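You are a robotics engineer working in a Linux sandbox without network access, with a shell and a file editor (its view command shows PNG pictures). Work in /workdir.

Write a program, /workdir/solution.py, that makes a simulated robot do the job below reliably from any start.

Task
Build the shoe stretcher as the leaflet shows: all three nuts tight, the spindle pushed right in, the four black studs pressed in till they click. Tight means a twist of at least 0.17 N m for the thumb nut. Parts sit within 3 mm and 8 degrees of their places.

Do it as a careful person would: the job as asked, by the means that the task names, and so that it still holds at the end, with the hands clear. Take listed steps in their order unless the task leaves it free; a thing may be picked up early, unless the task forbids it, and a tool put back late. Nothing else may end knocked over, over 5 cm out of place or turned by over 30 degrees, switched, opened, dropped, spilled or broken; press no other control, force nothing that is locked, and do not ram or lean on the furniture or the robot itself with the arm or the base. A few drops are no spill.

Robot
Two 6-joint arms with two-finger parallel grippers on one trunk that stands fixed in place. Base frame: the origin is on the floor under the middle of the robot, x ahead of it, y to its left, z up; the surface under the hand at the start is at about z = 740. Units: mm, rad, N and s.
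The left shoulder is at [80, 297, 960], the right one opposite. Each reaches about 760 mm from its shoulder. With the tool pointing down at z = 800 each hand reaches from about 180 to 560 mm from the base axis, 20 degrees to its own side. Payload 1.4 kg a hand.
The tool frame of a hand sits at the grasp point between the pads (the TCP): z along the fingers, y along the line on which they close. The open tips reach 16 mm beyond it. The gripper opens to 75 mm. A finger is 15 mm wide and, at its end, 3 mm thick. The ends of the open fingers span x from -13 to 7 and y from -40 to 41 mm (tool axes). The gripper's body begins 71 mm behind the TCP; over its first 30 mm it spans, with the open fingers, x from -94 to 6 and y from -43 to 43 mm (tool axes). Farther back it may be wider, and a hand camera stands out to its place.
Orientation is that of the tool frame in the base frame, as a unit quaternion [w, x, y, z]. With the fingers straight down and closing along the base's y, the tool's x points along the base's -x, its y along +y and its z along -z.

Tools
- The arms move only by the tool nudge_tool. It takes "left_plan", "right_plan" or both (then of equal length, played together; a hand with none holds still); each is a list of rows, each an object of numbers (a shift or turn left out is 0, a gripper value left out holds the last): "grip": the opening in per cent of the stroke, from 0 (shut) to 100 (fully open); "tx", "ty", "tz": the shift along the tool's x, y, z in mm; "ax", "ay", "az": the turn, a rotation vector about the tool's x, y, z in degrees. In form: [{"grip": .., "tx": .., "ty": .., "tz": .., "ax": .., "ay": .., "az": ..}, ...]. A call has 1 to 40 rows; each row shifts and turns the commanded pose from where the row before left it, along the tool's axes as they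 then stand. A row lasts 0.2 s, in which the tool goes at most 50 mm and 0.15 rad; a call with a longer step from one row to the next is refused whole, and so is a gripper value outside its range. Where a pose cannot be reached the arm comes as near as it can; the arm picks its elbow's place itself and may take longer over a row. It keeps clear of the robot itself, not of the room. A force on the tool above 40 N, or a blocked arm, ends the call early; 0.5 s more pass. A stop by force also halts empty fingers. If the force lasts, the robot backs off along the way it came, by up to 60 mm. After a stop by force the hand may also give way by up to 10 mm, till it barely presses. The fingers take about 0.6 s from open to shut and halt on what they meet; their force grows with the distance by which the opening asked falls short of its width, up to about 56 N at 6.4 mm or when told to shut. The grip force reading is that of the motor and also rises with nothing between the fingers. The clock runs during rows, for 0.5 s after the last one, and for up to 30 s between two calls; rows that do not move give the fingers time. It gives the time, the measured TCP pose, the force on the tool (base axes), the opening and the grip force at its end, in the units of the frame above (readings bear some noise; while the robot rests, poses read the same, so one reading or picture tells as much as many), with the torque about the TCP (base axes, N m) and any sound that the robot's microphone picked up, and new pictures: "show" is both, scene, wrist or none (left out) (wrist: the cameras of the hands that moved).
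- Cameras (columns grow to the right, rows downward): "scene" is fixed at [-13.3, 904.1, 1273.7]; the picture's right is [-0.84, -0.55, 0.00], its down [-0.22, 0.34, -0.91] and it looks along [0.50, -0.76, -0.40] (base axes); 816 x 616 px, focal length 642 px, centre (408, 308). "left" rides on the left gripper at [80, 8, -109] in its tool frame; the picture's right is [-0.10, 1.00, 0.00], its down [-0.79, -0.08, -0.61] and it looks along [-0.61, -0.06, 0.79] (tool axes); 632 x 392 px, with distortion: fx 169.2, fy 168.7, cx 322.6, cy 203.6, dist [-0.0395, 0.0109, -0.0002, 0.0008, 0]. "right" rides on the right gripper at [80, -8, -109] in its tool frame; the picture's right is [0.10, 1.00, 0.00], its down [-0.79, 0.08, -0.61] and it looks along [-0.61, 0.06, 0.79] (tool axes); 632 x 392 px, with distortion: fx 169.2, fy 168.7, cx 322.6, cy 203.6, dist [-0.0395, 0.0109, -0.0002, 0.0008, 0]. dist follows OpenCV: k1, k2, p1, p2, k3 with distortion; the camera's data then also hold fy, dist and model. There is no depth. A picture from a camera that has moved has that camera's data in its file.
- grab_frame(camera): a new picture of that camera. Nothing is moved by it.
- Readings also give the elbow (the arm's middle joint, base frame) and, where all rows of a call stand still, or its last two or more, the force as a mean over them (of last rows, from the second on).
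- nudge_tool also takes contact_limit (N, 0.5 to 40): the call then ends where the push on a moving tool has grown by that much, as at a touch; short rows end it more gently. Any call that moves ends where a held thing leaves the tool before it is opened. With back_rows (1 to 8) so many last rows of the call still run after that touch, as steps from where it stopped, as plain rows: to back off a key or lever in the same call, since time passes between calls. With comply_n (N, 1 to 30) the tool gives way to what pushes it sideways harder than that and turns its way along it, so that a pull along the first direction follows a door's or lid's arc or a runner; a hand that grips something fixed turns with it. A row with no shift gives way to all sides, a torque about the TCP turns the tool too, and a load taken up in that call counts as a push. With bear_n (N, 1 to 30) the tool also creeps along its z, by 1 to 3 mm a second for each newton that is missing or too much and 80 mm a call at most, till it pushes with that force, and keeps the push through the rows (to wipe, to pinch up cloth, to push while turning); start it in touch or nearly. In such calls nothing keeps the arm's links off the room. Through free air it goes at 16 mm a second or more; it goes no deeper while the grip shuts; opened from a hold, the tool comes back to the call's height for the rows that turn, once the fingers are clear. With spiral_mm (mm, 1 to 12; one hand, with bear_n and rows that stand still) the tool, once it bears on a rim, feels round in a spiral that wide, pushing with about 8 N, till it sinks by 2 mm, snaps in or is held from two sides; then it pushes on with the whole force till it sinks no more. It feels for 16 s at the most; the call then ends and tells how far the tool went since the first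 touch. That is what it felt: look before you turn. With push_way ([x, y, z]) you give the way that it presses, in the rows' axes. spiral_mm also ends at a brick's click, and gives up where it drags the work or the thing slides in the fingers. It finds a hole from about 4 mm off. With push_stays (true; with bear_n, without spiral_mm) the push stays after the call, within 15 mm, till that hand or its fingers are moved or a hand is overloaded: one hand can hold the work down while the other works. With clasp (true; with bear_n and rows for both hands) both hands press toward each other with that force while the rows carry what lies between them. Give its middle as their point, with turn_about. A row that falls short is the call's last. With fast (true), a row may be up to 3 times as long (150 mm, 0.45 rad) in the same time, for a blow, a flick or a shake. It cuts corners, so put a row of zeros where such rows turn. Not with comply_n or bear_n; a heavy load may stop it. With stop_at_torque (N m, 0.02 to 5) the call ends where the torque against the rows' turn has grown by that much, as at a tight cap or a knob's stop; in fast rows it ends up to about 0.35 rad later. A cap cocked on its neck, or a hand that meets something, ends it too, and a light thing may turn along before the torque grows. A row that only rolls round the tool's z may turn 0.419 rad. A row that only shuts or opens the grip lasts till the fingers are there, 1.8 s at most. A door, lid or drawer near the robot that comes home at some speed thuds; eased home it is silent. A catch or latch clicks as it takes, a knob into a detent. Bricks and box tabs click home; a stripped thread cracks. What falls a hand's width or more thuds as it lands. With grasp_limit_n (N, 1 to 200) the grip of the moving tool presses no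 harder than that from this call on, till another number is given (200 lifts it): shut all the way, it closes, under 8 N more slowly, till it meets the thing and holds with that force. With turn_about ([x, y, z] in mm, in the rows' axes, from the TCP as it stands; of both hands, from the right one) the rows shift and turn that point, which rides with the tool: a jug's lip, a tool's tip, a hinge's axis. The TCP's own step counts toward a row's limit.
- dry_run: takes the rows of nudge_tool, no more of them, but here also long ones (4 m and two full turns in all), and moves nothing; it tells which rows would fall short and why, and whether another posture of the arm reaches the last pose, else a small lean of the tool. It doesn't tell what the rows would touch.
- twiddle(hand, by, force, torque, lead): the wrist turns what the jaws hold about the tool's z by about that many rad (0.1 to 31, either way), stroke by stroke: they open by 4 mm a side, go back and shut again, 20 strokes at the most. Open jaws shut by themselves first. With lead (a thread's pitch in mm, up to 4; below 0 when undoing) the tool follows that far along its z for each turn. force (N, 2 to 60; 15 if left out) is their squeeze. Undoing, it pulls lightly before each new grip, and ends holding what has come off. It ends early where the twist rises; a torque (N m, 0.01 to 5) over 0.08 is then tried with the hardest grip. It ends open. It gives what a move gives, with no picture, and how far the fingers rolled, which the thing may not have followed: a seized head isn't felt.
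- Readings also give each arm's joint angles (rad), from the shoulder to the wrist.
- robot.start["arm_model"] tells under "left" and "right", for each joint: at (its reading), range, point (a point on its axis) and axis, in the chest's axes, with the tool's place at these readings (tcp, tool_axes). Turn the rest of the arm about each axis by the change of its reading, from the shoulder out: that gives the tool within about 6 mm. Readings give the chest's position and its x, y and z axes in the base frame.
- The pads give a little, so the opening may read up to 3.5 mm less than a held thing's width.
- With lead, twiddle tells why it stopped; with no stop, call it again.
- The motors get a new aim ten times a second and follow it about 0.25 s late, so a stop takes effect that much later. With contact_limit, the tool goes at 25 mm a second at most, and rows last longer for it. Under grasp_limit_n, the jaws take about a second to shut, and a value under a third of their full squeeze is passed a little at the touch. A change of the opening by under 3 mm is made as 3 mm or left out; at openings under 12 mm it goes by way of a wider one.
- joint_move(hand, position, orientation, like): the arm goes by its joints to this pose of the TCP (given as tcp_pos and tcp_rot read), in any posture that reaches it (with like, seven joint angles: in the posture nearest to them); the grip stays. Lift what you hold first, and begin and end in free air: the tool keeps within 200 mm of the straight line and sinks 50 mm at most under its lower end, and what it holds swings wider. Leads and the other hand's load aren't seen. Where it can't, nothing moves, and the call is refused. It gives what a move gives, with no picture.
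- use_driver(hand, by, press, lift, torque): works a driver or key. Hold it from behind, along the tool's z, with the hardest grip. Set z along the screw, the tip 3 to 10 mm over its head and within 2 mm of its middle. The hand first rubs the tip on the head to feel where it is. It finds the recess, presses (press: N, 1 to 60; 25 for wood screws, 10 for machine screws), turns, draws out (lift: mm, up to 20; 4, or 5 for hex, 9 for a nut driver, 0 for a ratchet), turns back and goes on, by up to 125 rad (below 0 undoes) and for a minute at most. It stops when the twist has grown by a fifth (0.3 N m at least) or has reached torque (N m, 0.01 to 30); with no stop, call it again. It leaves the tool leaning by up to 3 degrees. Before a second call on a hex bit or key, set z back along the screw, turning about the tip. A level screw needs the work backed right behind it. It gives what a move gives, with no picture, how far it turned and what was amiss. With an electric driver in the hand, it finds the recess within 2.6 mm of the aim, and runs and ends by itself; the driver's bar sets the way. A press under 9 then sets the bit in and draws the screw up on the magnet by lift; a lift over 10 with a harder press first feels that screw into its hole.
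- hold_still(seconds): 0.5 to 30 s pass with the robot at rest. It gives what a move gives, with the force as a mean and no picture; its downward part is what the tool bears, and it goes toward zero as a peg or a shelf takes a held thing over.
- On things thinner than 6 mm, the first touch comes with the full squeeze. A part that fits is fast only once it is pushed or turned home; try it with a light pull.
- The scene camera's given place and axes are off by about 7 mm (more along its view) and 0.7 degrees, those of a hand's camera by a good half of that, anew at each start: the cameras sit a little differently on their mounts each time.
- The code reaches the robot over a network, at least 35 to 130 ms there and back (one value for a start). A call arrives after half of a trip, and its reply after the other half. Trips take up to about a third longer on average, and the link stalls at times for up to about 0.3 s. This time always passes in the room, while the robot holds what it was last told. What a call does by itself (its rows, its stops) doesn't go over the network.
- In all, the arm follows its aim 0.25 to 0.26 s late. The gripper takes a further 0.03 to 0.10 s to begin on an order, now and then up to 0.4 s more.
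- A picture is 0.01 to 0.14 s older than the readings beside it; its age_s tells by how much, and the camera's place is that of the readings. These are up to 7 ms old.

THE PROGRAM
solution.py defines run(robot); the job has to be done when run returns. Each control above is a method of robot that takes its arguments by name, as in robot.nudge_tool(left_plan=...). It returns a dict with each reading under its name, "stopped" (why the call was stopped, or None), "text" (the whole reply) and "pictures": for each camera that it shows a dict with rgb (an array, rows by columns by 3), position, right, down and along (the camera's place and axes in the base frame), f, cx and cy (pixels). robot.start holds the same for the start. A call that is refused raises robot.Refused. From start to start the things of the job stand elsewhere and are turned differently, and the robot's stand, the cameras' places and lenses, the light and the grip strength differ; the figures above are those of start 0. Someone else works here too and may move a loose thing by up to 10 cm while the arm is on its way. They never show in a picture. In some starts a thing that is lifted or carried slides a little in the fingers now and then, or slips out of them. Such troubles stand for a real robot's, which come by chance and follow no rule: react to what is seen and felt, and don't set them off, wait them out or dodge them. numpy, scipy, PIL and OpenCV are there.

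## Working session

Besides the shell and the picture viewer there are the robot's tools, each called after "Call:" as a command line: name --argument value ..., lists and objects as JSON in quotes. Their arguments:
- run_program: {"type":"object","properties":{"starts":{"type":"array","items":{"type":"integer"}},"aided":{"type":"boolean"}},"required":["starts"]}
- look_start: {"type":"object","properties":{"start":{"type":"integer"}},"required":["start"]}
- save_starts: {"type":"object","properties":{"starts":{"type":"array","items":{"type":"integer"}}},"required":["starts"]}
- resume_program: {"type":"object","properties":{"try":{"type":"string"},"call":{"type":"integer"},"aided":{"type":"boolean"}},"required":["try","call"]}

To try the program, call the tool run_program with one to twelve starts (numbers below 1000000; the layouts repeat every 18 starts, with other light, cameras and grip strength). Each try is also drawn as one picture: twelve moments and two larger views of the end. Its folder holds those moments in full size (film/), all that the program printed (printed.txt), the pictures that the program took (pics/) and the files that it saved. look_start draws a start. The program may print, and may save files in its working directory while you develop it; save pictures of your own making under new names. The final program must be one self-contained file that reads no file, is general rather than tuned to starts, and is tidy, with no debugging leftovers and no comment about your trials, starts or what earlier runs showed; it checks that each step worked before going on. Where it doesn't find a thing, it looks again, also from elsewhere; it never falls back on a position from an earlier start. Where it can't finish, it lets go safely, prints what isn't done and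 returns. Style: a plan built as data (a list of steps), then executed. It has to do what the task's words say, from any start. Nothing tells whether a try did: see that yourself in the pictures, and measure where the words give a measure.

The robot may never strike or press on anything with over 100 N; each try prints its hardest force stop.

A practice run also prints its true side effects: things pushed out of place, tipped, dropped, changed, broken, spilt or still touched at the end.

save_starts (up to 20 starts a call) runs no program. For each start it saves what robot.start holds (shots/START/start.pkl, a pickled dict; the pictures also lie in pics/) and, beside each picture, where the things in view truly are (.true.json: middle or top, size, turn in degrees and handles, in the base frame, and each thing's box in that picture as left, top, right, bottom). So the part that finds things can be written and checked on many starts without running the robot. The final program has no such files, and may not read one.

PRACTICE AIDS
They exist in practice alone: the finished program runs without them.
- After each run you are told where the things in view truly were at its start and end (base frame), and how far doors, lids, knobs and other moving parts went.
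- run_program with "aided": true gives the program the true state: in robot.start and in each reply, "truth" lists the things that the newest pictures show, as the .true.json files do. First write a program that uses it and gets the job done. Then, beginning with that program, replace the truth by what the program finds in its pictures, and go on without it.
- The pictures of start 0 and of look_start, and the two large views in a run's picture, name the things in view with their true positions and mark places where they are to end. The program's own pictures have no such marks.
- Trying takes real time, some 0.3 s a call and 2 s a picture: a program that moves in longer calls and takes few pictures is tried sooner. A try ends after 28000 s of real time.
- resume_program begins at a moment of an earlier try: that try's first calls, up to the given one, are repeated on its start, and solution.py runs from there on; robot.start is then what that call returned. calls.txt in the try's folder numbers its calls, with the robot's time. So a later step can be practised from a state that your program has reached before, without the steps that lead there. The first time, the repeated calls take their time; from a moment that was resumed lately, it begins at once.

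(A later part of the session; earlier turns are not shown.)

```bash
cd /workdir/src; cat p9_build.py; cat hook.py lab.py
```

```text
# ---------------------------------------------------------------- building

@dataclass
class Seat:
    """A part's place in the frame's axes, and heights above it: where the part first meets the work, where the
    fingers let go, and where it then rests. The seat moves with the toe blocks named as its guides. A pocket has
    a corner, given as a direction, into which the part is slid. A part that is hidden in its seat is tapped down;
    one that clicks is pressed until it does."""
    kind: str
    place: np.ndarray
    entry: float
    release: float = 0.0
    rest: float = 0.0
    pivot: tuple = (0, 0, 0)
    guides: tuple = ()
    corner: tuple = None
    tapped: bool = False
    clicks: bool = False


TOE_PLACES = {"left toe": shift(80, 22, 4), "right toe": shift(80, -22, 4)}
PECKS = [(r * np.cos(2.4 * k), r * np.sin(2.4 * k), 0.8 * r * np.sin(1.7 * k)) for k in range(25) for r in [0.35 * k ** 0.5]]
BORE_PECKS = ((0, 0), (0, 2.2), (0, -2.2), (2.2, 0), (-2.2, 0), (0, 4.2), (0, -4.2), (2.5, 2.5), (-2.5, -2.5))
FINGERTIP, NUT_GRIP, NUT_OPENING, NUT_PRESS = 16, 20.5, 32, 22
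TIGHT, SLIPPING = 0.28, 0.21


class Builder(Bench):
    """The operations that put the stretcher together."""

    def spot(self, seat):
        frame, place = self.frame(), seat.place.copy()
        guided = [t.local @ inverse(TOE_PLACES[t.kind]) @ place for t in frame.riders() if t.kind in seat.guides]
        place[:2, 3] = np.mean(guided or [place], axis=0)[:2, 3]
        return frame.pose() @ place

    def offset(self, thing, seat):
        """How far a thing's pivot is from where it is to end, in the frame's axes."""
        return carry(inverse(self.spot(seat)), carry(thing.pose(), seat.pivot)) - seat.pivot

    def occupant(self, seat):
        self.complete()
        return next((t for t in self.frame().riders() if t.kind == seat.kind and norm(self.offset(t, seat)[1:2]) < 5
                     and (t.kind == "spindle" or norm(self.offset(t, seat)[:2]) < 5)), None)

    def sight(self, hand, *things):
        """Sees how the frame and the hand's load now lie."""
        frame = self.frame()
        seen = hand.look(frame, *filter(None, [*things, hand.load]))
        if seen[0] is False and frame.score < 0.35:
            self.world.lose(frame)
            raise Trouble("the frame has been moved")

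    def bring_to(self, seat, stations):
        """Gives the hand that holds a part for this seat, and the turn of the part that it is to keep."""
        twins = SHAPES[seat.kind].twins()
        hand, goal = self.bring(lambda: self.nearest(seat.kind, self.spot(seat)[:3, 3]),
                                lambda: [[self.spot(seat) @ T @ twin for T in stations] for twin in twins])
        return hand, min(twins, key=lambda twin: gap_between(self.spot(seat) @ twin, goal[0])[1])

    def insert(self, seat):
        """Lowers a part onto its seat. Where it lands on a rim, it is raised and tried again."""
        hand, twin = self.bring_to(seat, [shift(z=seat.release), shift(z=seat.entry)])
        thing, drift, height = hand.load, np.zeros(3), seat.entry
        lowest = seat.release - (1 if seat.release > seat.rest else 5)

        def tool(height, aside=shift()):
            return self.spot(seat) @ shift(*height * Z - drift) @ aside @ twin @ inverse(thing.local)

        def go(pace, *tools):
            if not hand.go(tools, pace):
                raise Trouble(f"the hand cannot follow with the {seat.kind}")
            return self.offset(thing, seat)

        self.move(hand, tool(height + 16))
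        self.sight(hand)
        go(4, tool(height + 6))
        self.sight(hand)
        drift += 0.75 * (self.offset(thing, seat) - (height + 6) * Z)
        for attempt, (x, y, yaw) in enumerate(PECKS):
            aim = height - 7
            if attempt % 6 == 5:
                go(5, tool(height + 8))
                hand.reset_aim()
                self.sight(hand)
            if seat.corner and height > seat.entry - 3:
                way = unit(seat.corner) * (1, (-1) ** attempt, 1)
                lean = spin(np.cross(Z, way), 7)
                back, on = shift(*-4.5 * way) @ lean, shift(*4 * way)
                go(4, tool(height + 8), tool(height + 6, back), tool(height - 3, back))
                go(2, tool(height - 3, on @ lean), tool(aim, on))
                self.frame().unsettle(self.frame().play(1, 1.5))
                self.sight(hand)
                height = self.offset(thing, seat)[2]
            else:
                aside = shift(x, y) @ spin(Z, yaw, seat.pivot)
                *landed, height = go(5, *[tool(height + 8), tool(height + 5, aside)][:2 * attempt], tool(aim, aside))
                drift[:2] += 0.3 * (np.array(landed) - (x, y)) * (height > aim + 4.5)
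            while height < max(aim + 4.5, seat.release + 2.5) and aim > lowest:
                aim = max(min(height - 16, aim - 4), lowest)
                height = go(5, tool(aim))[2]
            if height < seat.release + 2.5:
                return hand, twin
        raise Trouble(f"the {seat.kind} did not go in")

    def leave(self, hand, seat, twin):
        """Lets go of a part in its seat; True if it is seen to be right down."""
        thing, frame = hand.load, self.frame()
        self.let_go(hand, 8)
        thing.place(self.spot(seat) @ shift(z=seat.rest) @ twin, scatter(0.7, 0.7), frame)
        frame.unsettle(frame.play(1, 1))
        if seat.tapped:
            return False
        self.sight(hand)
        poses = [self.spot(seat) @ shift(z=height) @ twin for height in np.arange(seat.rest, seat.entry + 2, 3)]
        if not self.world.choose(hand, hand.view, thing, poses, scatter(1, 0.6)):
            self.world.lose(thing)
            raise Trouble(f"the {seat.kind} is not on its seat")
        return self.offset(thing, seat)[2] < seat.rest + 2

    def tap(self, seat):
        """Presses on a part in its seat with the closed fingertips; True if it is then right down."""
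        thing = self.occupant(seat)
        top, terrain = thing.shape.vertices[:, 2].max() + FINGERTIP, self.terrain(thing)

        def tool(yaw, height):
            return tool_pose(carry(self.spot(seat), Z * (top + height)), yaw)

        def cost(hand, yaw):
            reach = reach_cost(hand, np.array([tool(yaw, -15), tool(yaw, 30)])).max()
            turn = gap_between(hand.pose(), tool(yaw, 0))[1] / 90
            return reach + turn + min(terrain.cost(0, tool(yaw, 1), 0), 5) + hand.parked + self.whim(1)[0]

        hand, yaw = min(itertools.product(self.hands, range(0, 360, 15)), key=lambda option: cost(*option))
        self.move(hand, tool(yaw, self.offset(thing, seat)[2] + 14), 0)
        self.sight(hand)
        for depth in (26, 36, 46) if seat.clicks else (9 - seat.rest,):
            hand.ease(tool(yaw, -depth), 4)
            if self.world.clicked:
                break
        height = carry(inverse(self.spot(seat)), hand.pose()[:3, 3])[2] - top
        hand.go([tool(yaw, height + 3), tool(yaw, height + 30)], 10)
        if height < -5.5:
            self.world.lose(thing)
            raise Trouble(f"the {seat.kind} is not on its seat")
        down = height < seat.rest + 2.5
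        thing.local = shift(z=(not down) * (height - self.offset(thing, seat)[2])) @ thing.local
        return self.world.clicked if seat.clicks else down

    def fit(self, seat):
        """Puts a part on its seat. One that is there but cannot be pressed down is taken off and put on anew."""
        thing, self.world.clicked = self.occupant(seat), self.world.clicked and self.setbacks > 0
        if thing and self.tap(seat):
            return
        if thing:
            thing.place(thing.pose(), scatter(1, 1))
        hand, twin = self.insert(seat)
        if not self.leave(hand, seat, twin) and not self.tap(seat):
            raise Trouble(f"the {seat.kind} did not go right down")

    def stroke_for(self, seat):
        """The hand that can turn a nut farthest at one go, and the tool's yaws along that stroke."""
        centre, options = carry(self.spot(seat), Z * NUT_GRIP), []
        for hand, span in itertools.product(self.hands, (200, 160, 120, 80)):
            bearing = np.arctan2(*(centre - arm_base(hand.side))[1::-1]) / DEG
            for middle in (0, 60, -60):
                yaws = bearing + middle + np.linspace(span / 2, -span / 2, span // 20 + 1)
                cost = reach_cost(hand, np.array([tool_pose(centre + Z * z, yaw) for yaw in yaws for z in (-15, 30)]))
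                options.append((cost.mean() - span / 40 + 0.5 * hand.parked, len(options), hand, yaws))
        cost, _, hand, yaws = min(options)
        if np.isinf(cost):
            raise Trouble("a nut is out of reach")
        return hand, yaws

    def tighten(self, seat):
        """Spins a nut down stroke by stroke, and tightens it while pressing the frame onto the table."""
        self.fit(seat)
        nut, (hand, yaws) = self.occupant(seat), self.stroke_for(seat)

        def tool(yaw, lower=0.0):
            return tool_pose(carry(self.spot(seat), Z * (height + NUT_GRIP - lower)), yaw)

        height = self.offset(nut, seat)[2]
        self.move(hand, tool(yaws[0], -25), NUT_OPENING)
        for _ in range(round(7 * 360 / np.ptp(yaws))):
            hand.reset_aim()
            self.frame().unsettle(self.frame().play(1.5, 1.5))
            nut.unsettle(scatter(0.1, (0.1, 0.1, 0.3)))
            self.sight(hand, nut)
            height = max(self.offset(nut, seat)[2], 0)
            hand.go([tool(yaws[0])], 6)
            free_strokes = int((height - 0.7) * 360 / np.ptp(yaws))
            for _ in range(np.clip(free_strokes, 1, 4)):
                if free_strokes > 0:
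                    hand.drive([hand.aim] + [hand.reading_for(tool(yaw, 1.5)) for yaw in yaws[1:]], 60, 0, fast=True)
                elif self.bear_and_turn(hand, tool, yaws):
                    return self.let_go(hand, 10)
                if abs(hand.opening + 1 - PINCHES["nut"][0].width) > 4:
                    raise Trouble("the fingers are not round the nut")
                sunk = min(np.ptp(yaws) / 360, height)
                nut.local, height = shift(z=-sunk) @ nut.local, height - sunk
                hand.drive([hand.aim] + [hand.reading_for(tool(yaw, -1)) for yaw in yaws[-2::-1]], 60, NUT_OPENING, fast=True)
        raise Trouble("a nut did not get tight")

    @staticmethod
    def bear_and_turn(hand, tool, yaws):
        """One stroke under pressure, in small steps once it meets resistance; True if the nut is tight."""
        hand.drive([hand.aim, hand.reading_for(tool(yaws[0], NUT_PRESS))], 8, 0)
        hand.go([tool(yaw, NUT_PRESS) for yaw in yaws[1:]], 30, stop_at_torque=0.1)
        yaw, twists = (yaw_of(hand.pose() @ DOWN) - yaws.mean() + 180) % 360 - 180 + yaws.mean(), [0, 0, hand.torque[2]]
        if yaw > yaws[-1] + 5:
            hand.go([tool(yaw, NUT_PRESS)], 8)
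        while not (tight := twists[-1] >= TIGHT or min(twists[-3:]) >= SLIPPING) and yaw > yaws[-1] + 5:
            yaw = max(yaw - (16 if twists[-1] < 0.12 else 8), yaws[-1])
            hand.go([tool(yaw, NUT_PRESS)], 20)
            twists.append(hand.torque[2])
        hand.go([tool(yaw + 2.5, NUT_PRESS), tool(yaw + 2.5)], 8)
        return tight

    def watcher(self, hand):
        """Takes the free hand to where it sees the frame's toe end, and gives it."""
        for other, T in self.viewpoints(carry(self.frame().pose(), (150, 0, 0)), 1):
            other.travel(T, self.terrain(), 75)
            return other
        return hand

    def feed(self, hand, seat, twin, depths):
        """Pushes the spindle along its bore to these distances from home. Where it catches and pushes the frame
        away, it is tried a little aside. True if it got to all of them."""
        spindle, frame, watcher, aside = hand.load, self.frame(), self.watcher(hand), np.zeros(2)

        def push(*depths):
            hand.go([self.spot(seat) @ shift(depth, *aside) @ twin @ inverse(spindle.local) for depth in depths], 8)
            frame.unsettle(frame.play(1, 4))
            if watcher.look(frame) == [False]:
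                self.world.track(watcher, watcher.view, frame, (20, 40))
            return self.offset(spindle, seat)

        watcher.look(frame)
        for depth in depths:
            for attempt, peck in enumerate(aside + BORE_PECKS):
                aside = peck
                if push(*[depth - 20] * (attempt > 0), depth)[0] > depth - 6.5:
                    break
            else:
                push(depth - 25)
                return False
        return True

    def push_spindle(self, seat):
        """Feeds the spindle through the heel by its rod, then pushes it home by its handle."""
        if not self.occupant(seat):
            hand, twin = self.bring_to(seat, [shift(-195), shift(-88)])
            spindle = hand.load
            self.move(hand, self.spot(seat) @ shift(-195, 0, 20) @ twin @ inverse(spindle.local))
            hand.go([self.spot(seat) @ shift(-195) @ twin @ inverse(spindle.local)], 5)
            self.sight(hand)
            if not self.feed(hand, seat, twin, (-171, -88)) and self.offset(spindle, seat)[0] < -175:
                raise Trouble("the spindle did not go into the heel block")
            self.let_go(hand, 20)
            spindle.place(spindle.pose(), scatter(1, 1), self.frame())
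        spindle = self.occupant(seat)
        spindle.local = spindle.shape.alike(spindle.local, np.eye(4))
        grips = grips_on("spindle", [HANDLE])
        hand, grip, opening = Routes(self, spindle, [[spindle.pose(), self.spot(seat)]],
                                     grips[np.abs(grips.tool[:, 2, 1]) < 0.1]).first()
        self.move(hand, self.above(hand, spindle.pose() @ grip.tool), opening)
        self.sight(hand, spindle)
        self.grasp(hand, spindle, grip)
        hand.look(self.frame(), spindle)
        if self.feed(hand, seat, np.eye(4), [depth for depth in (-45, -3) if depth > self.offset(spindle, seat)[0]]):
            hand.drive([shift(*self.spot(seat)[:3, 0] * 12) @ hand.aim], 3)
        self.let_go(hand, 14)
        spindle.place(self.spot(seat) @ shift(min(self.offset(spindle, seat)[0], 0)), scatter(0.5, (2, 0.5, 0.5)), self.frame())
        self.frame().unsettle(self.frame().play(2, 5))
        self.sight(hand, spindle)
        if self.offset(spindle, seat)[0] < -2:
            raise Trouble("the spindle is not right in")


# ---------------------------------------------------------------- the plan

def toe_seat(kind, side):
    return Seat(kind, TOE_PLACES[kind], 47, pivot=(TOE_HOLE[0], side * TOE_HOLE[1], 0))


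def nut_seat(x, y, z):
    return Seat("nut", shift(x, y, z), 12, 6, 6)


def stud_seat(toe, side, x, y, z):
    return Seat("stud", TOE_PLACES[toe] @ shift(x, side * y, z - 6), 6, 1.5, guides=(toe,), tapped=True, clicks=True)


TOES = {"right toe": -1, "left toe": 1}
PLAN = [
    ("look over the table", Builder.survey),
    ("lay the frame", Builder.lay_frame),
    *((f"fit the {toe} block", Builder.fit, toe_seat(toe, side)) for toe, side in TOES.items()),
    ("fit the wedge", Builder.fit, Seat("wedge", shift(71, 0, 4), 36, 10, guides=tuple(TOES), corner=(-1, 1, 0), tapped=True)),
    ("fit the bearing", Builder.fit, Seat("bearing", shift(27.3, 0, 4), 31, 13, guides=tuple(TOES), corner=(1, 2, 0), tapped=True)),
    ("fit the heel block", Builder.fit, Seat("heel", shift(-92.1, 0, 4), 46, pivot=(2.1, 13.5, 0))),
    ("fit the link plate", Builder.fit, Seat("link", shift(27, 0, 35), 16, 10, tapped=True)),
    ("tighten the right nut", Builder.tighten, nut_seat(27, -24, 39)),
    ("tighten the left nut", Builder.tighten, nut_seat(27, 24, 39)),
    ("tighten the heel nut", Builder.tighten, nut_seat(-90, 13.5, 38)),
    ("push the spindle in", Builder.push_spindle, Seat("spindle", shift(-48, 0, 18.3), 0)),
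    *((f"press the {row} stud into the {toe} block", Builder.fit, stud_seat(toe, side, *socket))
      for row, socket in zip(("rear", "front"), TOE_SOCKETS) for toe, side in TOES.items()),
]
ATTEMPTS = 6


def carry_out(builder, name, operation, *details):
    """Does one step, beginning it again after each setback. True when it is done."""
    for builder.setbacks in range(ATTEMPTS):
        try:
            if builder.setbacks:
                builder.recover()
            operation(builder, *details)
            print(f"Done: {name}.")
            return True
        except Trouble as trouble:
            print(f"Setback ({name}): {trouble}.")
    return False


def run(robot):
    builder = Builder(robot)
    for number, step in enumerate(PLAN):
        if not carry_out(builder, *step):
            print("Not done:", "; ".join(name for name, *_ in PLAN[number:]))
            break
    builder.withdraw()
TR=open('trace.txt','a',buffering=1)
def tr(*a): print(*a,file=TR)
class Tap:
    def __init__(s,robot):
        s.robot=robot; s.start=robot.start; s.Refused=robot.Refused; s.n=0; s.last=robot.start; s.truth=list(robot.start.get('truth',[])); s.replay=getattr(robot,'__dict__',{}).get('replay')
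        s.f=None if s.replay else open('log.pk','wb'); s.dump('start',{},robot.start)
    def dump(s,name,k,r):
        if s.f:
            r=dict(r); r['pictures']={c:{**p,'rgb':cv2.imencode('.png',np.asarray(p['rgb']),[16,1])[1]} for c,p in (r.get('pictures') or {}).items()}
            pickle.dump((s.n,name,k,r),s.f); s.f.flush()
    def __getattr__(s,name):
        def f(**k):
            try: r=getattr(s.robot,name)(**k)
            except s.Refused as e:
                s.n+=1; tr(f'#{s.n} REFUSED',name,e); s.dump(name,k,{'refused':str(e)}); raise
            s.n+=1; s.dump(name,k,r)
            if time.time()-T0>WALL and not s.replay: print('WALL LIMIT at',s.n); tr('WALL LIMIT'); raise Stop()
            if 'left_tcp_pos' in r: s.last=r
            if r.get('truth'): s.truth=r['truth']
            ex=[l for l in r['text'].split('\n') if l.strip() and not any(l.startswith(k) for k in ['t:','left_','right_','chest','left joints allow','right joints allow'])]
            if ex and name!='grab_frame': tr('#%d'%s.n,name,' | '.join(ex)[:200])
            return r
        return f
def N(b): return '#%d'%(b.hands[0].robot.n if hasattr(b,'hands') else b.robot.n)
def wrap(cls,name,before=None,after=None):
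    old=getattr(cls,name)
    def f(s,*a,**k):
        if before: before(s,*a,**k)
        r=old(s,*a,**k)
        if after: after(s,r,*a,**k)
        return r
    setattr(cls,name,f)
def overlay(h,view):
    w=h.world
    if os.environ.get('NOV'): return
    os.makedirs('v',exist_ok=True)
    cv2.imwrite('v/%04d.jpg'%h.robot.n,drawview(view,[(t.shape,t.pose()) for t in w.things if t.kind!='leaflet' and norm(t.middle()-view.pose[:3,3])<600],2,[b for a in w.arms for b in a.bodies()])[:560],[1,88])
def hstate(h): return f'F{h.force.round()} Mz{h.torque[2]:.2f} w{h.opening:.1f} lag{h.aim[:3,3]-h.reading[:3,3]}'
VIEWS=bool(os.environ.get('VIEWS'))
def miss(h,t):
    c=[u for u in h.robot.truth if NAMES.get(u['name'])==t.kind]
    if not c or t is not h.load: return ''
    u=min(c,key=lambda u:norm(t.middle()-u['centre'])); T=t.pose()
    return ' (dz%.0f tilt%.0f/%.0f)'%(t.middle()[2]-u['centre'][2],np.arccos(min(abs(T[2,2]),1))/DEG if t.kind!='spindle' else np.arcsin(T[2,0])/DEG,u['tilt'])
def _looked(h,r,*wanted):
    tr(N(h),' look',h.name[0],' '.join(f'{t.kind}:{str(o)[0]}{t.score:.2f}'+miss(h,t) for t,o in zip(wanted,r)))
    if VIEWS or False in r: overlay(h,h.view)
wrap(Hand,'look',after=_looked)
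def _observed(w,r,arm,view,kinds,fallen=False,area=None):
    tr(N(arm),' observe',kinds if len(kinds)<5 else 'all',fallen,' '.join(f'{t.kind[:5]}{t.score:.2f}' for t in w.things if t.kind in kinds and not t.holder))
    if VIEWS or len(kinds)<5: overlay(arm,view)
wrap(World,'observe',after=_observed)
def _chose(w,r,arm,view,t,poses,doubt):
    tr(N(arm),' choose',t.kind,r,'%.2f'%t.score,'moved',move_of(inverse(poses[0])@t.pose())/np.repeat([DEG,1],3))
    if VIEWS or not r: overlay(arm,view)
wrap(World,'choose',after=_chose)
wrap(World,'lose',before=lambda w,t:tr(N(w.arms[0]),' LOST',t.kind,show(t.pose())))
wrap(Routes,'first',after=lambda s,r:tr(N(r[0]),'plan',s.thing.kind,show(s.thing.pose()),r[0].name,showtool(s.thing.pose()@r[1].tool),'skew%.0f'%gap_between(r[1].tool,r[1].square)[1],'w%.0f o%.0f'%(r[1].width,r[2])))
wrap(Bench,'grasp',after=lambda b,r,h,t,g:tr(N(b),' grasped',t.kind,hstate(h),'off',(inverse(t.pose()@g.tool)@h.pose())[:3,3]))
wrap(Bench,'set_down',before=lambda b,h,T:tr(N(b),' set_down',h.load.kind,show(T)))
wrap(Bench,'choose_site',after=lambda b,r:tr(N(b),' site',show(r)))
wrap(Builder,'leave',after=lambda b,r,h,s,tw:tr(N(b),' left',s.kind,r,b.offset(b.occupant(s),s) if b.occupant(s) else None,'frame',show(b.frame().pose())))
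wrap(Builder,'tap',after=lambda b,r,s:tr(N(b),' tapped',s.kind,r))
def _eased(h,r,goal,pace):
    b,seat=CUR.get('b'),CUR.get('seat')
    if seat and h.opening<2: tr(N(h),'  tip',carry(inverse(b.spot(seat)),carry(h.pose(),Z*16))-Z*SHAPES[seat.kind].vertices[:,2].max(),hstate(h))
wrap(Hand,'ease',after=_eased)
CUR={}
def _drove(h,r,aims,pace,opening=None,**k):
    b,seat=CUR.get('b'),CUR.get('seat')
    if pace<35 and seat and b.world.named('frame') and (h.load or (seat.kind=='nut' and 15<h.opening<25)):
        t=h.load or next((t for t in b.frame().riders() if t.kind==seat.kind and norm(b.offset(t,seat)[:2])<5),None)
        if t and t.kind==seat.kind and (norm(b.offset(t,seat)[:2])<15 or t.kind=='spindle'): tr(N(h),'   ',hstate(h),'off',b.offset(t,seat),'yaw%.0f'%yaw_of(h.pose()@DOWN))
wrap(Hand,'drive',after=_drove)
class _P(pickle.Pickler):
    def persistent_id(s,o):
        if isinstance(o,Tap): return ('robot',)
        if isinstance(o,Shape):
            for k,v in SHAPES.items():
                if v is o: return ('shape',k)
        if isinstance(o,View): return ('none',)
        if isinstance(o,type) and globals().get(o.__name__) is o and o.__module__==Thing.__module__: return ('cls',o.__name__)
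class _U(pickle.Unpickler):
    def persistent_load(s,p): return {'robot':lambda:s.robot,'shape':lambda:SHAPES[p[1]],'none':lambda:None,'cls':lambda:globals()[p[1]]}[p[0]]()
def _key(r): return '/workdir/w/ck/%.1f_%.1f_%.1f.pkl'%(r['t'],sum(r['left_tcp_pos']),sum(r['right_tcp_pos']))
def unpack(tap,name):
    u=_U(open(name,'rb')); u.robot=tap; tap.n,number,attempt,b=u.load(); return number,attempt,b
def carry_out(builder,name,operation,*details,first=0):
    tap=builder.hands[0].robot; CUR.update(b=builder,seat=details[0] if details else None)
    for builder.setbacks in range(first,ATTEMPTS):
        number=[s[0] for s in PLAN].index(name)
        tr(f'=== #{tap.n} t{tap.last["t"]:.0f} cpu{time.process_time():.0f}',name,builder.setbacks)
        if not tap.replay:
            os.makedirs('ck',exist_ok=True)
            for fn in (_key(tap.last),'ck/%04d.pkl'%tap.n):
                with open(fn,'wb') as f: _P(f).dump((tap.n,number,builder.setbacks,builder))
        try:
            if builder.setbacks: builder.recover()
            operation(builder,*details); return True
        except Trouble as trouble:
            tr(N(builder),'SETBACK',trouble); print(N(builder),name,':',trouble)
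    return False
def run(robot,ck=None):
    try: run_(robot,ck)
    except Stop: pass
    import resource; print('rss',resource.getrusage(resource.RUSAGE_SELF).ru_maxrss//1024,'wall',round(time.time()-T0))
def run_(robot,ck=None):
    tap=Tap(robot); number=attempt=0
    if not ck and tap.start['t']:
        num=lambda n:np.array(os.path.basename(n)[:-4].split('_'),float)
        ck='/workdir/w/ck/'+min(os.listdir('/workdir/w/ck'),key=lambda n:np.abs(num(n)-num(_key(tap.start))).sum()); print('restored',ck[14:],_key(tap.start)[14:])
    if ck: number,attempt,builder=unpack(tap,ck)
    else: builder=Builder(tap)
    if START>=1000 and START<2000 and not ck: return drop_test(builder,tap)
    for step in PLAN[number:STOP_AT]:
        if not carry_out(builder,*step,first=attempt): print('NOT DONE from',step[0]); break
        attempt=0
    else: print('ALL DONE')
    builder.withdraw(); print('t',tap.last['t'],'calls',tap.n,'cpu',round(time.process_time()))
STOP_AT=None; T0=time.time(); WALL=3300
class Stop(BaseException): pass
try: START=int(os.getcwd().split('_start')[-1])
except ValueError: START=-1
DROPS=[['link','stud','left toe','nut','wedge'],['spindle','nut','right toe','stud','link'],['heel','stud','bearing','link','left toe','nut']]
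def drop_test(b,tap):
    b.survey(); CUR.update(b=b,seat=None); rng=np.random.default_rng(START)
    for kind in DROPS[START%3]:
        tr(f'=== #{tap.n} t{tap.last["t"]:.0f} drop',kind); b.setbacks=0
        try:
            goal=lambda:[[flat(x,y,yaw,TABLE+40)] for x,y in((380,150),(380,-150)) for yaw in range(0,360,60)]
            h,g=b.bring(lambda:b.nearest(kind,np.array([350,0,740])),goal)
            stops=Routes(b,h.load,[]).stops; spot=stops[0][:3,3]; T=h.pose(); T[:3,3]=(*spot[:2],TABLE+65)
            T=T@spin(Y,rng.uniform(-25,25))@spin(X,rng.uniform(-15,15))
            b.move(h,T); h.drive([shift(*rng.normal(size=2)*12)@h.aim],40,h.opening+20)
            if h.load: h.drop()
        except Trouble as e: tr(N(b),'SETBACK',e)
        for b.setbacks in (1,2):
            with open('ck/%04d.pkl'%tap.n,'wb') as f: _P(f).dump((tap.n,0,0,b))
            try:
                b.recover(); lost=list(b.world.lost)
                if kind=='link':
                    for h,T in b.viewpoints(lost[0],3): b.move(h,T,75); h.snapshot()
                    COUNTS['link']=0; b.world.lost.clear(); break
                b.complete(); t=b.nearest(kind,lost[0] if lost else np.array([350,0,740])); tr(N(b),'FOUND',kind,show(t.pose()),[(u['centre'],u['tilt']) for u in tap.truth if NAMES.get(u['name'])==kind])
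                h,g=b.bring(lambda:b.nearest(kind,t.middle()),goal); tr(N(b),'RECOVERED',kind); print('recovered',kind)
                if kind=='stud': b.move(h,flat(300,-420*h.side*-1,0,TABLE+5)@inverse(h.load.local)); t=h.load; b.let_go(h,10); b.world.forget(t); COUNTS[kind]-=1
                else: b.put_away()
                break
            except Trouble as e:
                tr(N(b),'SETBACK',e); print(kind,e)
                if 'not found' in str(e): COUNTS[kind]-=1; b.world.lost.clear(); break
    b.withdraw()
os.makedirs('ck',exist_ok=True)
import pickle, time, os, io, sys
np.set_printoptions(precision=1,suppress=True,linewidth=200)
NAMES={'stretcher frame':'frame','heel block':'heel','wedge':'wedge','brass bearing':'bearing','link plate':'link','thumb nut':'nut','pressure stud':'stud','spindle board':'board','plug block':'rack','spindle':'spindle','left toe block':'left toe','right toe block':'right toe'}
def truepose(t):
    k=NAMES[t['name']]; x,y,z=t['centre']
    return flat(x,y,t['yaw'],764. if k=='spindle' else t['foot_top_z'][0])
def drawview(view,objs,sc=2,screens=()):
    im=cv2.resize(np.clip(view.image[...,::-1]-20,0,255).astype(np.uint8),None,fx=sc,fy=sc,interpolation=cv2.INTER_CUBIC)
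    for k,(sh,T) in enumerate(objs):
        o=view.outline(sh,T,[b for j,b in enumerate(objs) if j!=k]+list(screens),spacing=2.5)
        for (u,v),r in zip((o.pixels+.5)*sc-.5,o.rim): cv2.circle(im,(int(u*16),int(v*16)),10,(0,255,0) if r else (255,0,255),-1,cv2.LINE_AA,4)
    return im
def seed(world,truth):
    for t in truth:
        k=NAMES.get(t['name'])
        if k and not any(u.kind==k and norm(u.pose()[:2,3]-t['centre'][:2])<12 for u in world.things):
            T=truepose(t); d=on_table(T,.6,1.)
            if k in('spindle','link','stud'): d=d+scatter(.3,.3)
            Thing(world,k,T,d)
def show(T): return f'{T[:3,3].round()} y{yaw_of(T):.0f}'+(f' up{T[2,:3]}' if T[2,2]<.98 else '')
def showtool(T): return f'{T[:3,3].round()} z{T[:3,2]} yaw{yaw_of(T@DOWN):.0f}'
```

```bash
cd /workdir; ls runs | tail -30; for s in 9 17; do echo == $s; grep -n "link" runs/022_start$s/trace.txt | cut -c1-190 | sed -n 1,45p; done; cat dev/plan1.py
```

```text
018_start1
018_start10
018_start11
018_start2
018_start3
018_start4
018_start5
018_start6
018_start7
018_start8
018_start9
019_start2
020_start1
020_start17
020_start2
020_start6
021_start1
021_start17
021_start2
021_start6
022_start0
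022_start1009
022_start1010
022_start1014
022_start14
022_start17
022_start3
022_start4
022_start5
022_start9
== 9
151:=== #218 t348 cpu41 fit the link plate 0
152:#218 plan link [610. 248. 758.] y18 left [609. 249. 771.] z[ 0.1 -0.2 -1. ] yaw108 skew0 w24 o48
153:#221  look l board:F0.44 link:T0.62
154:#223  look l link:F0.01
155:#223  LOST link [601. 246. 753.] y18
156:#223 SETBACK the link has been moved
157:=== #223 t357 cpu42 fit the link plate 1
158:#227  observe ['link'] False 
159:#227  observe ['link'] True 
160:#230  observe ['link'] False 
161:#230  observe ['link'] True 
162:#232  observe ['link'] False 
163:#232  observe ['link'] True 
164:#234  observe ['link'] False 
165:#234  observe ['link'] True 
166:#237  observe ['link'] False 
167:#237  observe ['link'] True 
168:#240  observe ['link'] False 
169:#240  observe ['link'] True 
170:#244  observe ['link'] False 
171:#244  observe ['link'] True 
172:#247  observe ['link'] False 
173:#247  observe ['link'] True 
174:#249  observe ['link'] False 
175:#249  observe ['link'] True 
176:#251  observe ['link'] False 
177:#251  observe ['link'] True 
178:#253  observe ['link'] False 
179:#253  observe ['link'] True 
180:#256  observe ['link'] False 
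181:#256  observe ['link'] True 
182:#258  observe ['link'] False 
183:#258  observe ['link'] True 
184:#262  observe ['link'] False 
185:#262  observe ['link'] True 
186:#265  observe ['link'] False 
187:#265  observe ['link'] True 
188:#267  observe ['link'] False 
189:#267  observe ['link'] True 
190:#270  observe ['link'] False 
191:#270  observe ['link'] True 
192:#273  observe ['link'] False 
193:#273  observe ['link'] True 
194:#275  observe ['link'] False 
195:#275  observe ['link'] True 
== 17
125:=== #182 t295 cpu40 fit the link plate 0
126:#182 plan link [509. 156. 758.] y11 left [509. 156. 771.] z[ 0.  0. -1.] yaw-79 skew0 w24 o48
127:#185  look l board:T0.59 link:T0.84
128:#187  look l link:T0.80
129:#189  grasped link F[-2. -0.  1.] Mz0.05 w22.8 lag[ 0.2  1.4 -2.8] off [-0.6 -0.1 -1. ]
130:#191  look l link:T0.59 (dz-0 tilt1/1)
131:#194  look l frame:T0.75 link:T0.69 (dz0 tilt1/0)
133:#196  look l frame:T0.75 link:T0.71 (dz-1 tilt0/1)
136:#200  left link False [0. 0. 0.] frame [390.  21. 740.] y-81
139:#205  tapped link False
140:#205 SETBACK the link did not go right down
141:=== #205 t325 cpu43 fit the link plate 1
144:#212  tapped link False
145:#212 plan link [394.  -5. 778.] y99 right [394.  -5. 791.] z[-0. -0. -1.] yaw99 skew0 w64 o75
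146:#215  look r link:F0.50
147:#215  observe ['link'] False link0.48
148:#215  LOST link [394.  -5. 778.] y99
149:#218  observe ['link'] False 
150:#218  observe ['link'] True 
151:#222  observe ['link'] False 
152:#222  observe ['link'] True 
153:#225  observe ['link'] False 
154:#225  observe ['link'] True 
155:#227  observe ['link'] False 
156:#227  observe ['link'] True 
157:#231  observe ['link'] False 
158:#231  observe ['link'] True 
159:#234  observe ['link'] False 
160:#234  observe ['link'] True 
161:#238  observe ['link'] False 
162:#238  observe ['link'] True 
163:#241  observe ['link'] False 
164:#241  observe ['link'] True 
165:#243  observe ['link'] False 
166:#243  observe ['link'] True 
167:#245  observe ['link'] False 
168:#245  observe ['link'] True 
169:#247  observe ['link'] False 
170:#247  observe ['link'] True 
171:#250  observe ['link'] False 
172:#250  observe ['link'] True 
173:#252  observe ['link'] False 
174:#252  observe ['link'] True 
175:#255  observe ['link'] False 
176:#255  observe ['link'] True 
from cstat import *
import glob,json,sys
def layout(s):
    out=[]
    fs=glob.glob(f'/workdir/shots/{s}/pics/*.true.json')
    ds=[json.load(open(f)) for f in fs]; ds=[d if isinstance(d,list) else d['things'] for d in ds]
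    if s<12: ds.append(alltruth(load(f'018_start{s}')))
    for d in ds:
        for t in d:
            if not any(u['name']==t['name'] and np.linalg.norm(np.subtract(u['centre'],t['centre']))<5 for u in out): out.append(t)
    return out
log=load('018_start0'); st=log[0][2]; del log
def make(s):
    b=Builder(type('R',(),{'start':st})); w=b.world; L=layout(s)
    seed(w,[t for t in L if t['name'] not in('pressure stud','link plate','spindle')])
    for h in ('board','rack'):
        H=w.named(h)[0]
        for k,T in HOLDERS[h]: Thing(w,k,H.pose()@T,scatter(.1,.1),H)
    lf=[flat(*t['centre'][:2],t['yaw'])@shift(y=-96) for t in L if t['name']=='leaflet']+([pickle.load(open(f'../w/site{s}.pkl','rb'))[1]] if s<12 else [])
    if lf: Thing(w,'leaflet',lf[0]@shift(y=-8),scatter(0,0))
    else: print('noleaf',s)
    b.table=pickle.load(open(f'../w/site{s}.pkl','rb'))[0] if s<12 else room_in((MAP_POINTS[...,0]>170)&(np.abs(MAP_POINTS[...,1]+50)<480))
    return b
class Sim:
    pass
def fake(b):
    out=[]
    def move(hand,goal,opening=None):
        if not hasattr(hand,'at'): hand.at=tool_pose((330,300*hand.side,900))
        hand.pose=lambda:hand.at
        p=hand.path_to(goal,b.terrain(hand.load),opening or hand.opening); q=arm_joints(hand.side,np.array(p))
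        bad=np.maximum(JOINT_LOW-q,q-JOINT_HIGH).max()
        if bad>0: out.append(f'!path{bad:.2f}')
        hand.at=goal
        if opening: hand.opening=opening
    def take(find,goals):
        t=find(); r=Routes(b,t,goals()); h,g,o=r.first(); T=t.pose()@g.tool
        move(h,b.above(h,T),o); h.at=shift(z=22)@T; t.place(h.at@inverse(g.square),scatter(1,1),h); h.load=t; h.fits=g.fits; h.opening=g.width-1
        sk=gap_between(g.tool,g.square)[1]
        out.append(f'{t.kind[:5]}:{h.name[0]}{np.degrees(np.arccos(-T[2,2]+1e-12*T[2,2])):.0f}'+(f'~{sk:.0f}' if sk>1 else '')+(f'o{o-g.width:.0f}' if o-g.width<15 else ''))
        return h
    def set_down(h,T):
        t=h.load; move(h,shift(z=15)@T@inverse(t.local)); h.load=None; t.place(T,scatter(1,1)); h.at=shift(z=35)@h.at; out.append(f'>({T[0,3]:.0f},{T[1,3]:.0f},{yaw_of(T):.0f})')
    b.take,b.set_down,b.complete=take,set_down,lambda:None
    def put(seat):
        h,twin=b.bring_to(seat,[shift(-195),shift(-88)] if seat.kind=='spindle' else [shift(z=seat.release)]); t=h.load
        T=b.spot(seat)@(shift(-195,0,20) if seat.kind=='spindle' else shift(z=seat.entry+15))@twin@inverse(t.local); move(h,T)
        h.load=None; t.place(b.spot(seat)@twin,scatter(1,1),b.frame())
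        if seat.kind=='nut': out.append('s%.0f'%np.ptp(b.stroke_for(seat)[1]))
    return out,put
if __name__=='__main__':
  for s in map(int,sys.argv[1:]):
    t0=time.time(); b=make(s); out,put=fake(b)
    for name,op,*a in PLAN[1:]:
        try:
            put(*a) if a else op(b)
        except Trouble as e:
            out.append(f'!!{e}')
            for h in b.hands: h.load=None
    print(s,f'{time.time()-t0:.0f}s',' '.join(out),flush=True)
```

```bash
cd /workdir; sed -n 125,148p runs/022_start17/trace.txt | cut -c1-170; ls runs/022_start17/v | head -20; python - <<'E'
import cv2
im=cv2.imread('/workdir/runs/022_start17/v/0215.jpg'); print(im.shape)
cv2.imwrite('/workdir/w/a.jpg',cv2.resize(im[200:520,420:880],None,fx=2,fy=2,interpolation=cv2.INTER_CUBIC))
E
```

```text
=== #182 t295 cpu40 fit the link plate 0
#182 plan link [509. 156. 758.] y11 left [509. 156. 771.] z[ 0.  0. -1.] yaw-79 skew0 w24 o48
#185  look l board:T0.59 link:T0.84
#187  look l link:T0.80
#189  grasped link F[-2. -0.  1.] Mz0.05 w22.8 lag[ 0.2  1.4 -2.8] off [-0.6 -0.1 -1. ]
#191  look l link:T0.59 (dz-0 tilt1/1)
#194  look l frame:T0.75 link:T0.69 (dz0 tilt1/0)
#195     F[-1. -0. -0.] Mz-0.01 w22.8 lag[-1.6 -0.3 -2.3] off [ 0.1  1.5 24.3] yaw9
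#196  look l frame:T0.75 link:T0.71 (dz-1 tilt0/1)
#197     F[ 4. -2.  4.] Mz-0.01 w22.8 lag[-3.  -0.2 -8.9] off [ 0.9  1.5 15.8] yaw9
#198     F[0. 1. 0.] Mz0.00 w22.8 lag[-0.4  0.7 -2.6] off [ 0.6 -1.4  9.4] yaw9
#200  left link False [0. 0. 0.] frame [390.  21. 740.] y-81
#203  look l frame:T0.73
#204   tip [2.1 0.9 3.6] F[-0. -1.  5.] Mz0.00 w0.0 lag[ -1.    3.1 -12.9]
#205  tapped link False
#205 SETBACK the link did not go right down
=== #205 t325 cpu43 fit the link plate 1
#210  look l frame:T0.71
#211   tip [1.7 0.7 3.5] F[0. 0. 4.] Mz0.02 w0.0 lag[ -1.3   2.8 -12.7]
#212  tapped link False
#212 plan link [394.  -5. 778.] y99 right [394.  -5. 791.] z[-0. -0. -1.] yaw99 skew0 w64 o75
#215  look r link:F0.50
#215  observe ['link'] False link0.48
#215  LOST link [394.  -5. 778.] y99
0034.jpg
0101.jpg
0215.jpg
0218.jpg
0222.jpg
0225.jpg
0227.jpg
0231.jpg
0234.jpg
0238.jpg
0241.jpg
0243.jpg
0245.jpg
0247.jpg
0250.jpg
0252.jpg
0255.jpg
0259.jpg
0261.jpg
0264.jpg
(560, 1264, 3)
```

View /workdir/w/a.jpg

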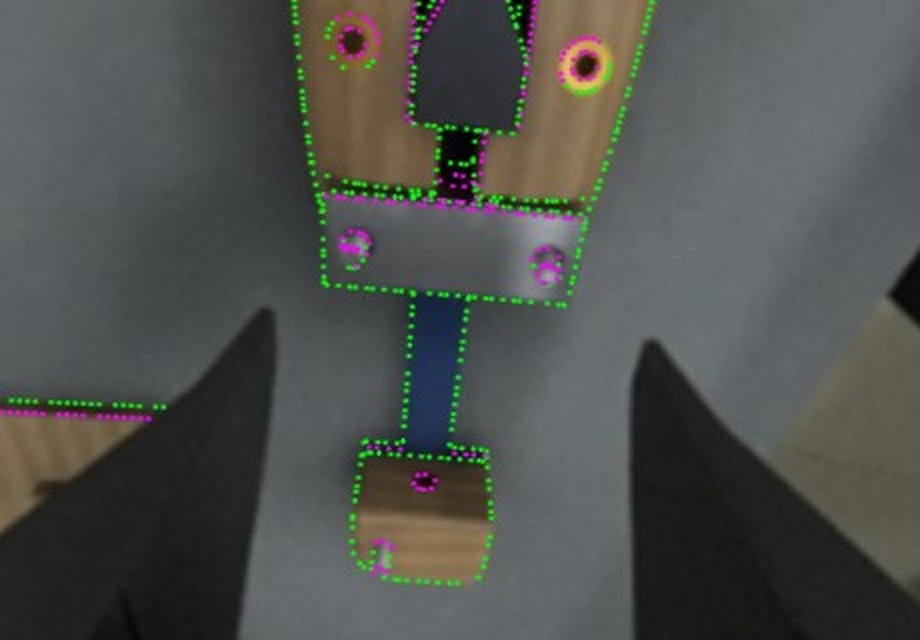

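```bash
cd /workdir; for s in 0 3 4 5 9 14 17; do echo == $s; awk '/=== .*fit the wedge/{p=1} /=== .*fit the heel/{p=0} p' runs/022_start$s/trace.txt | grep -E "===|off \[|tip|SETB" | grep -v grasped | sed -E 's/Mz[^ ]+ //; s/ +/ /g; s/w[0-9.]+ //; s/yaw.*//' | awk '/===/{printf "\n%s %s:", $7,$8; next} /off/{n=split($0,a,"off"); printf " %s", a[2]; next} {printf " <%s>", $0}' | sed -E 's/\[ /[/g; s/ \]/]/g' | cut -c1-900; echo; done
```

```text
== 0

wedge 0:  [1.5 -0.6 42.7]   [2.6 -2.6 36.4]   [-0.2 1.1 28.]   [1.5 -0.8 12.1]   [1.2 -0.9 9.7]  <#147 tip [1.2 2.1 1.] F[1. -1. 4.] lag[-0.6 1.6 -10.]>
bearing 0:  [-0. 0.2 37.]   [-0.5 -2.7 31.6]   [0.9 -1. 30.5]   [-0.6 4.4 30.4]   [-0.3 0.8 29.7]   [-1.2 -3.3 31.9]   [1.2 0.4 30.3]   [-1.9 3.5 30.1]   [-0.3 1.6 29.9]   [-1. -2.8 30.8]   [0.5 0.4 30.3]   [-1.1 -1.9 32.2]   [-2.8 2.6 30.1]   [-0.8 -0.6 23.8]   [0.2 0.9 13.5]  <#206 tip [1.1 1.7 0.7] F[1. -0. 4.] lag[-0.9 1.1 -9.4]>

== 3

wedge 0:  [0.4 -0.1 42.7]   [1.3 -3.1 36.]   [-1.2 0.9 24.7]   [0.8 0.7 9.5]  <#116 tip [-0.6 0.9 1.2] F[0. 1. 7.] lag[-2.3 -0.9 -10.3]>
bearing 0:  [1.4 -1.1 36.3]   [-3.9 -1.9 29.9]   [-0.7 0.6 22.1]   [-2.5 -0. 14.3]  <#158 tip [-0.2 0.5 0.7] F[-1. -2. 6.] lag[-0.4 0. -9.8]>

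== 4

wedge 0:  [0.1 0.3 43.2]   [2. -5.1 35.2]   [-1. -0.2 34.8]   [0.1 2.1 37.]   [-0.6 1.8 35.3]   [1.7 -4.4 35.2]   [0. -1.1 34.6]   [-0.4 1.3 37.1]   [-0.3 0.5 35.]   [1.8 -3.3 35.1]   [0.2 -0.6 34.7]   [-0.1 -2.3 39.8]   [0.8 1.9 37.]   [1.4 1. 34.5]   [2. -5.5 34.9]   [0.6 -1.2 34.6]   [2.7 2. 36.5]   [1.5 0.8 34.4]   [2.5 -4.6 34.9]   [0.9 -1.5 34.5]   [0.8 1.7 34.8]   [1.1 0.9 34.9]   [2.8 -4.6 35.1]   [0.6 -1.6 34.6]   [0.9 -2.8 39.4]   [1.3 1.8 36.2]   [0.5 1.2 35.4]   [2.3 -4.8 35.8]   [-0.7 1. 34.8]   [0.3 0.3 37.4]   [-0.7 0.7 35.4]   [3.7 -4.3 35.4]   [0.3 0.1 34.9]   [1.1 0.5 36.8]   [0.7 0.1 35.3]   [2.3 -4.3 35.4]   [0.3 -1. 35.]   [1.2 -2.1 43.2]   [0.6 1.2 37.]   [-0.5 1.3 35.1]   [2.1 -4.7 35.2]   [0.5 0.2 35.]   [0.5 2.9 36.9]   [-0.1 1.4 35.5]   [2. -4.3 35.6]   [1.2 -0.1 35.]   [1. 1.2 36.7]   [0.1 0.8 35.]   [2.9 -4.4 35.6]   [1.1 0.1 35.]   [0.2 -0.1 40.8]   [1.6 2.2 
bearing 0:  [0.5 -0.6 37.5]   [-0.6 -3. 29.9]   [-1.3 0.4 18.6]   [-0.1 -0.3 11.8]  <#222 tip [1.1 0.6 1.7] F[-0. -0. 5.] lag[-0.7 1.2 -10.7]>

== 5

wedge 0:  [-0.3 0.7 43.5]   [1.7 -2.6 35.5]   [1.1 -0.5 35.1]   [3.2 3.1 35.8]   [0.3 0.8 35.1]   [1.7 -1.9 35.7]   [1.8 -0.2 35.1]   [3.6 0.2 33.1]   [-0.1 -1.5 27.2]   [1.5 0.5 10.3]   [1.4 0.3 9.9]  <#137 tip [-0.5 1. 1.6] F[-2. -1. 4.] lag[-0.5 0.3 -10.7]>
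bearing 0:  [1.2 -0.4 37.4]   [-3.1 -5. 28.]   [-1.4 -0.1 19.8]   [-2.8 -0.3 12.3]  <#179 tip [-0. 0.7 1.8] F[1. 2. 5.] lag[-1.2 -0.7 -10.9]>

== 9

wedge 0:  [-0.7 1.6 44.1]   [4.8 -4.6 35.9]   [-0.5 1. 27.6]   [1.4 -1. 12.1]   [1.2 -1.1 9.1]  <#169 tip [0.9 1.1 0.8] F[3. -4. 4.] lag[-2.2 1. -9.7]>
bearing 0:  [0.6 -0.1 37.1]   [-0.7 -3.1 31.9]   [1.6 -0.6 30.3]   [-1.8 2.7 29.8]   [-0.3 -1.3 23.4]   [0.1 0.3 13.]  <#196 tip [1.5 0.2 1.] F[3. -2. 3.] lag[-0.3 1.9 -9.9]>

== 14

wedge 0:  [-1.8 0.5 42.8]   [4.6 -4.2 35.9]   [-0.9 1.3 26.]   [1.4 -0.4 10.9]   [0.7 -0.4 8.8]  <#140 tip [0.8 0.6 1.3] F[1. -2. 4.] lag[-2. 0.8 -10.2]>
bearing 0:  [-0.7 0.2 37.5]   [-2.9 -4.4 30.1]   [-0.3 -0.2 29.6]   [-0.4 2.3 31.1]   [0.7 2. 29.5]   [-3.6 -5.1 29.8]   [-1.2 -0.4 29.4]   [-0.5 1.3 31.1]   [0.2 0.8 29.7]   [-2.7 -4.4 29.7]   [-1.5 -0.9 29.6]   [0.2 -4.3 31.6]   [-0.6 2. 30.6]   [0.8 -0. 29.2]   [-3.1 -4.2 29.6]   [-1.9 0. 29.5]   [-0.9 1.9 31.]   [0.2 0.9 29.4]   [-3.7 -4.8 29.7]   [-1.6 0.6 20.8]   [-1.5 -1.1 11.6]  <#192 tip [-0.6 0.5 1.8] F[1. 1. 5.] lag[-0.8 -1.2 -10.7]>

== 17

wedge 0:  [-2.5 1.4 40.7]   [3.8 -5. 35.8]   [-0.3 1.3 30.5]   [1.2 -0.1 16.2]   [0.8 0.2 11.7]  <#123 tip [0.8 0.6 0.6] F[1. -1. 4.] lag[-1.7 -0.5 -9.6]>
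bearing 0: <#130 SETBACK the fingers did not close properly on the bearing>
bearing 1:  [1.1 -0.1 38.9]   [-0.9 -3.2 30.2]   [-0.1 0.5 30.1]   [-4. 0.2 24.3]   [0. -2.3 22.]   [-0.6 0.5 12.3]  <#161 tip [0.8 0.9 0.8] F[1. -0. 4.] lag[-2.5 0.4 -9.8]>
```

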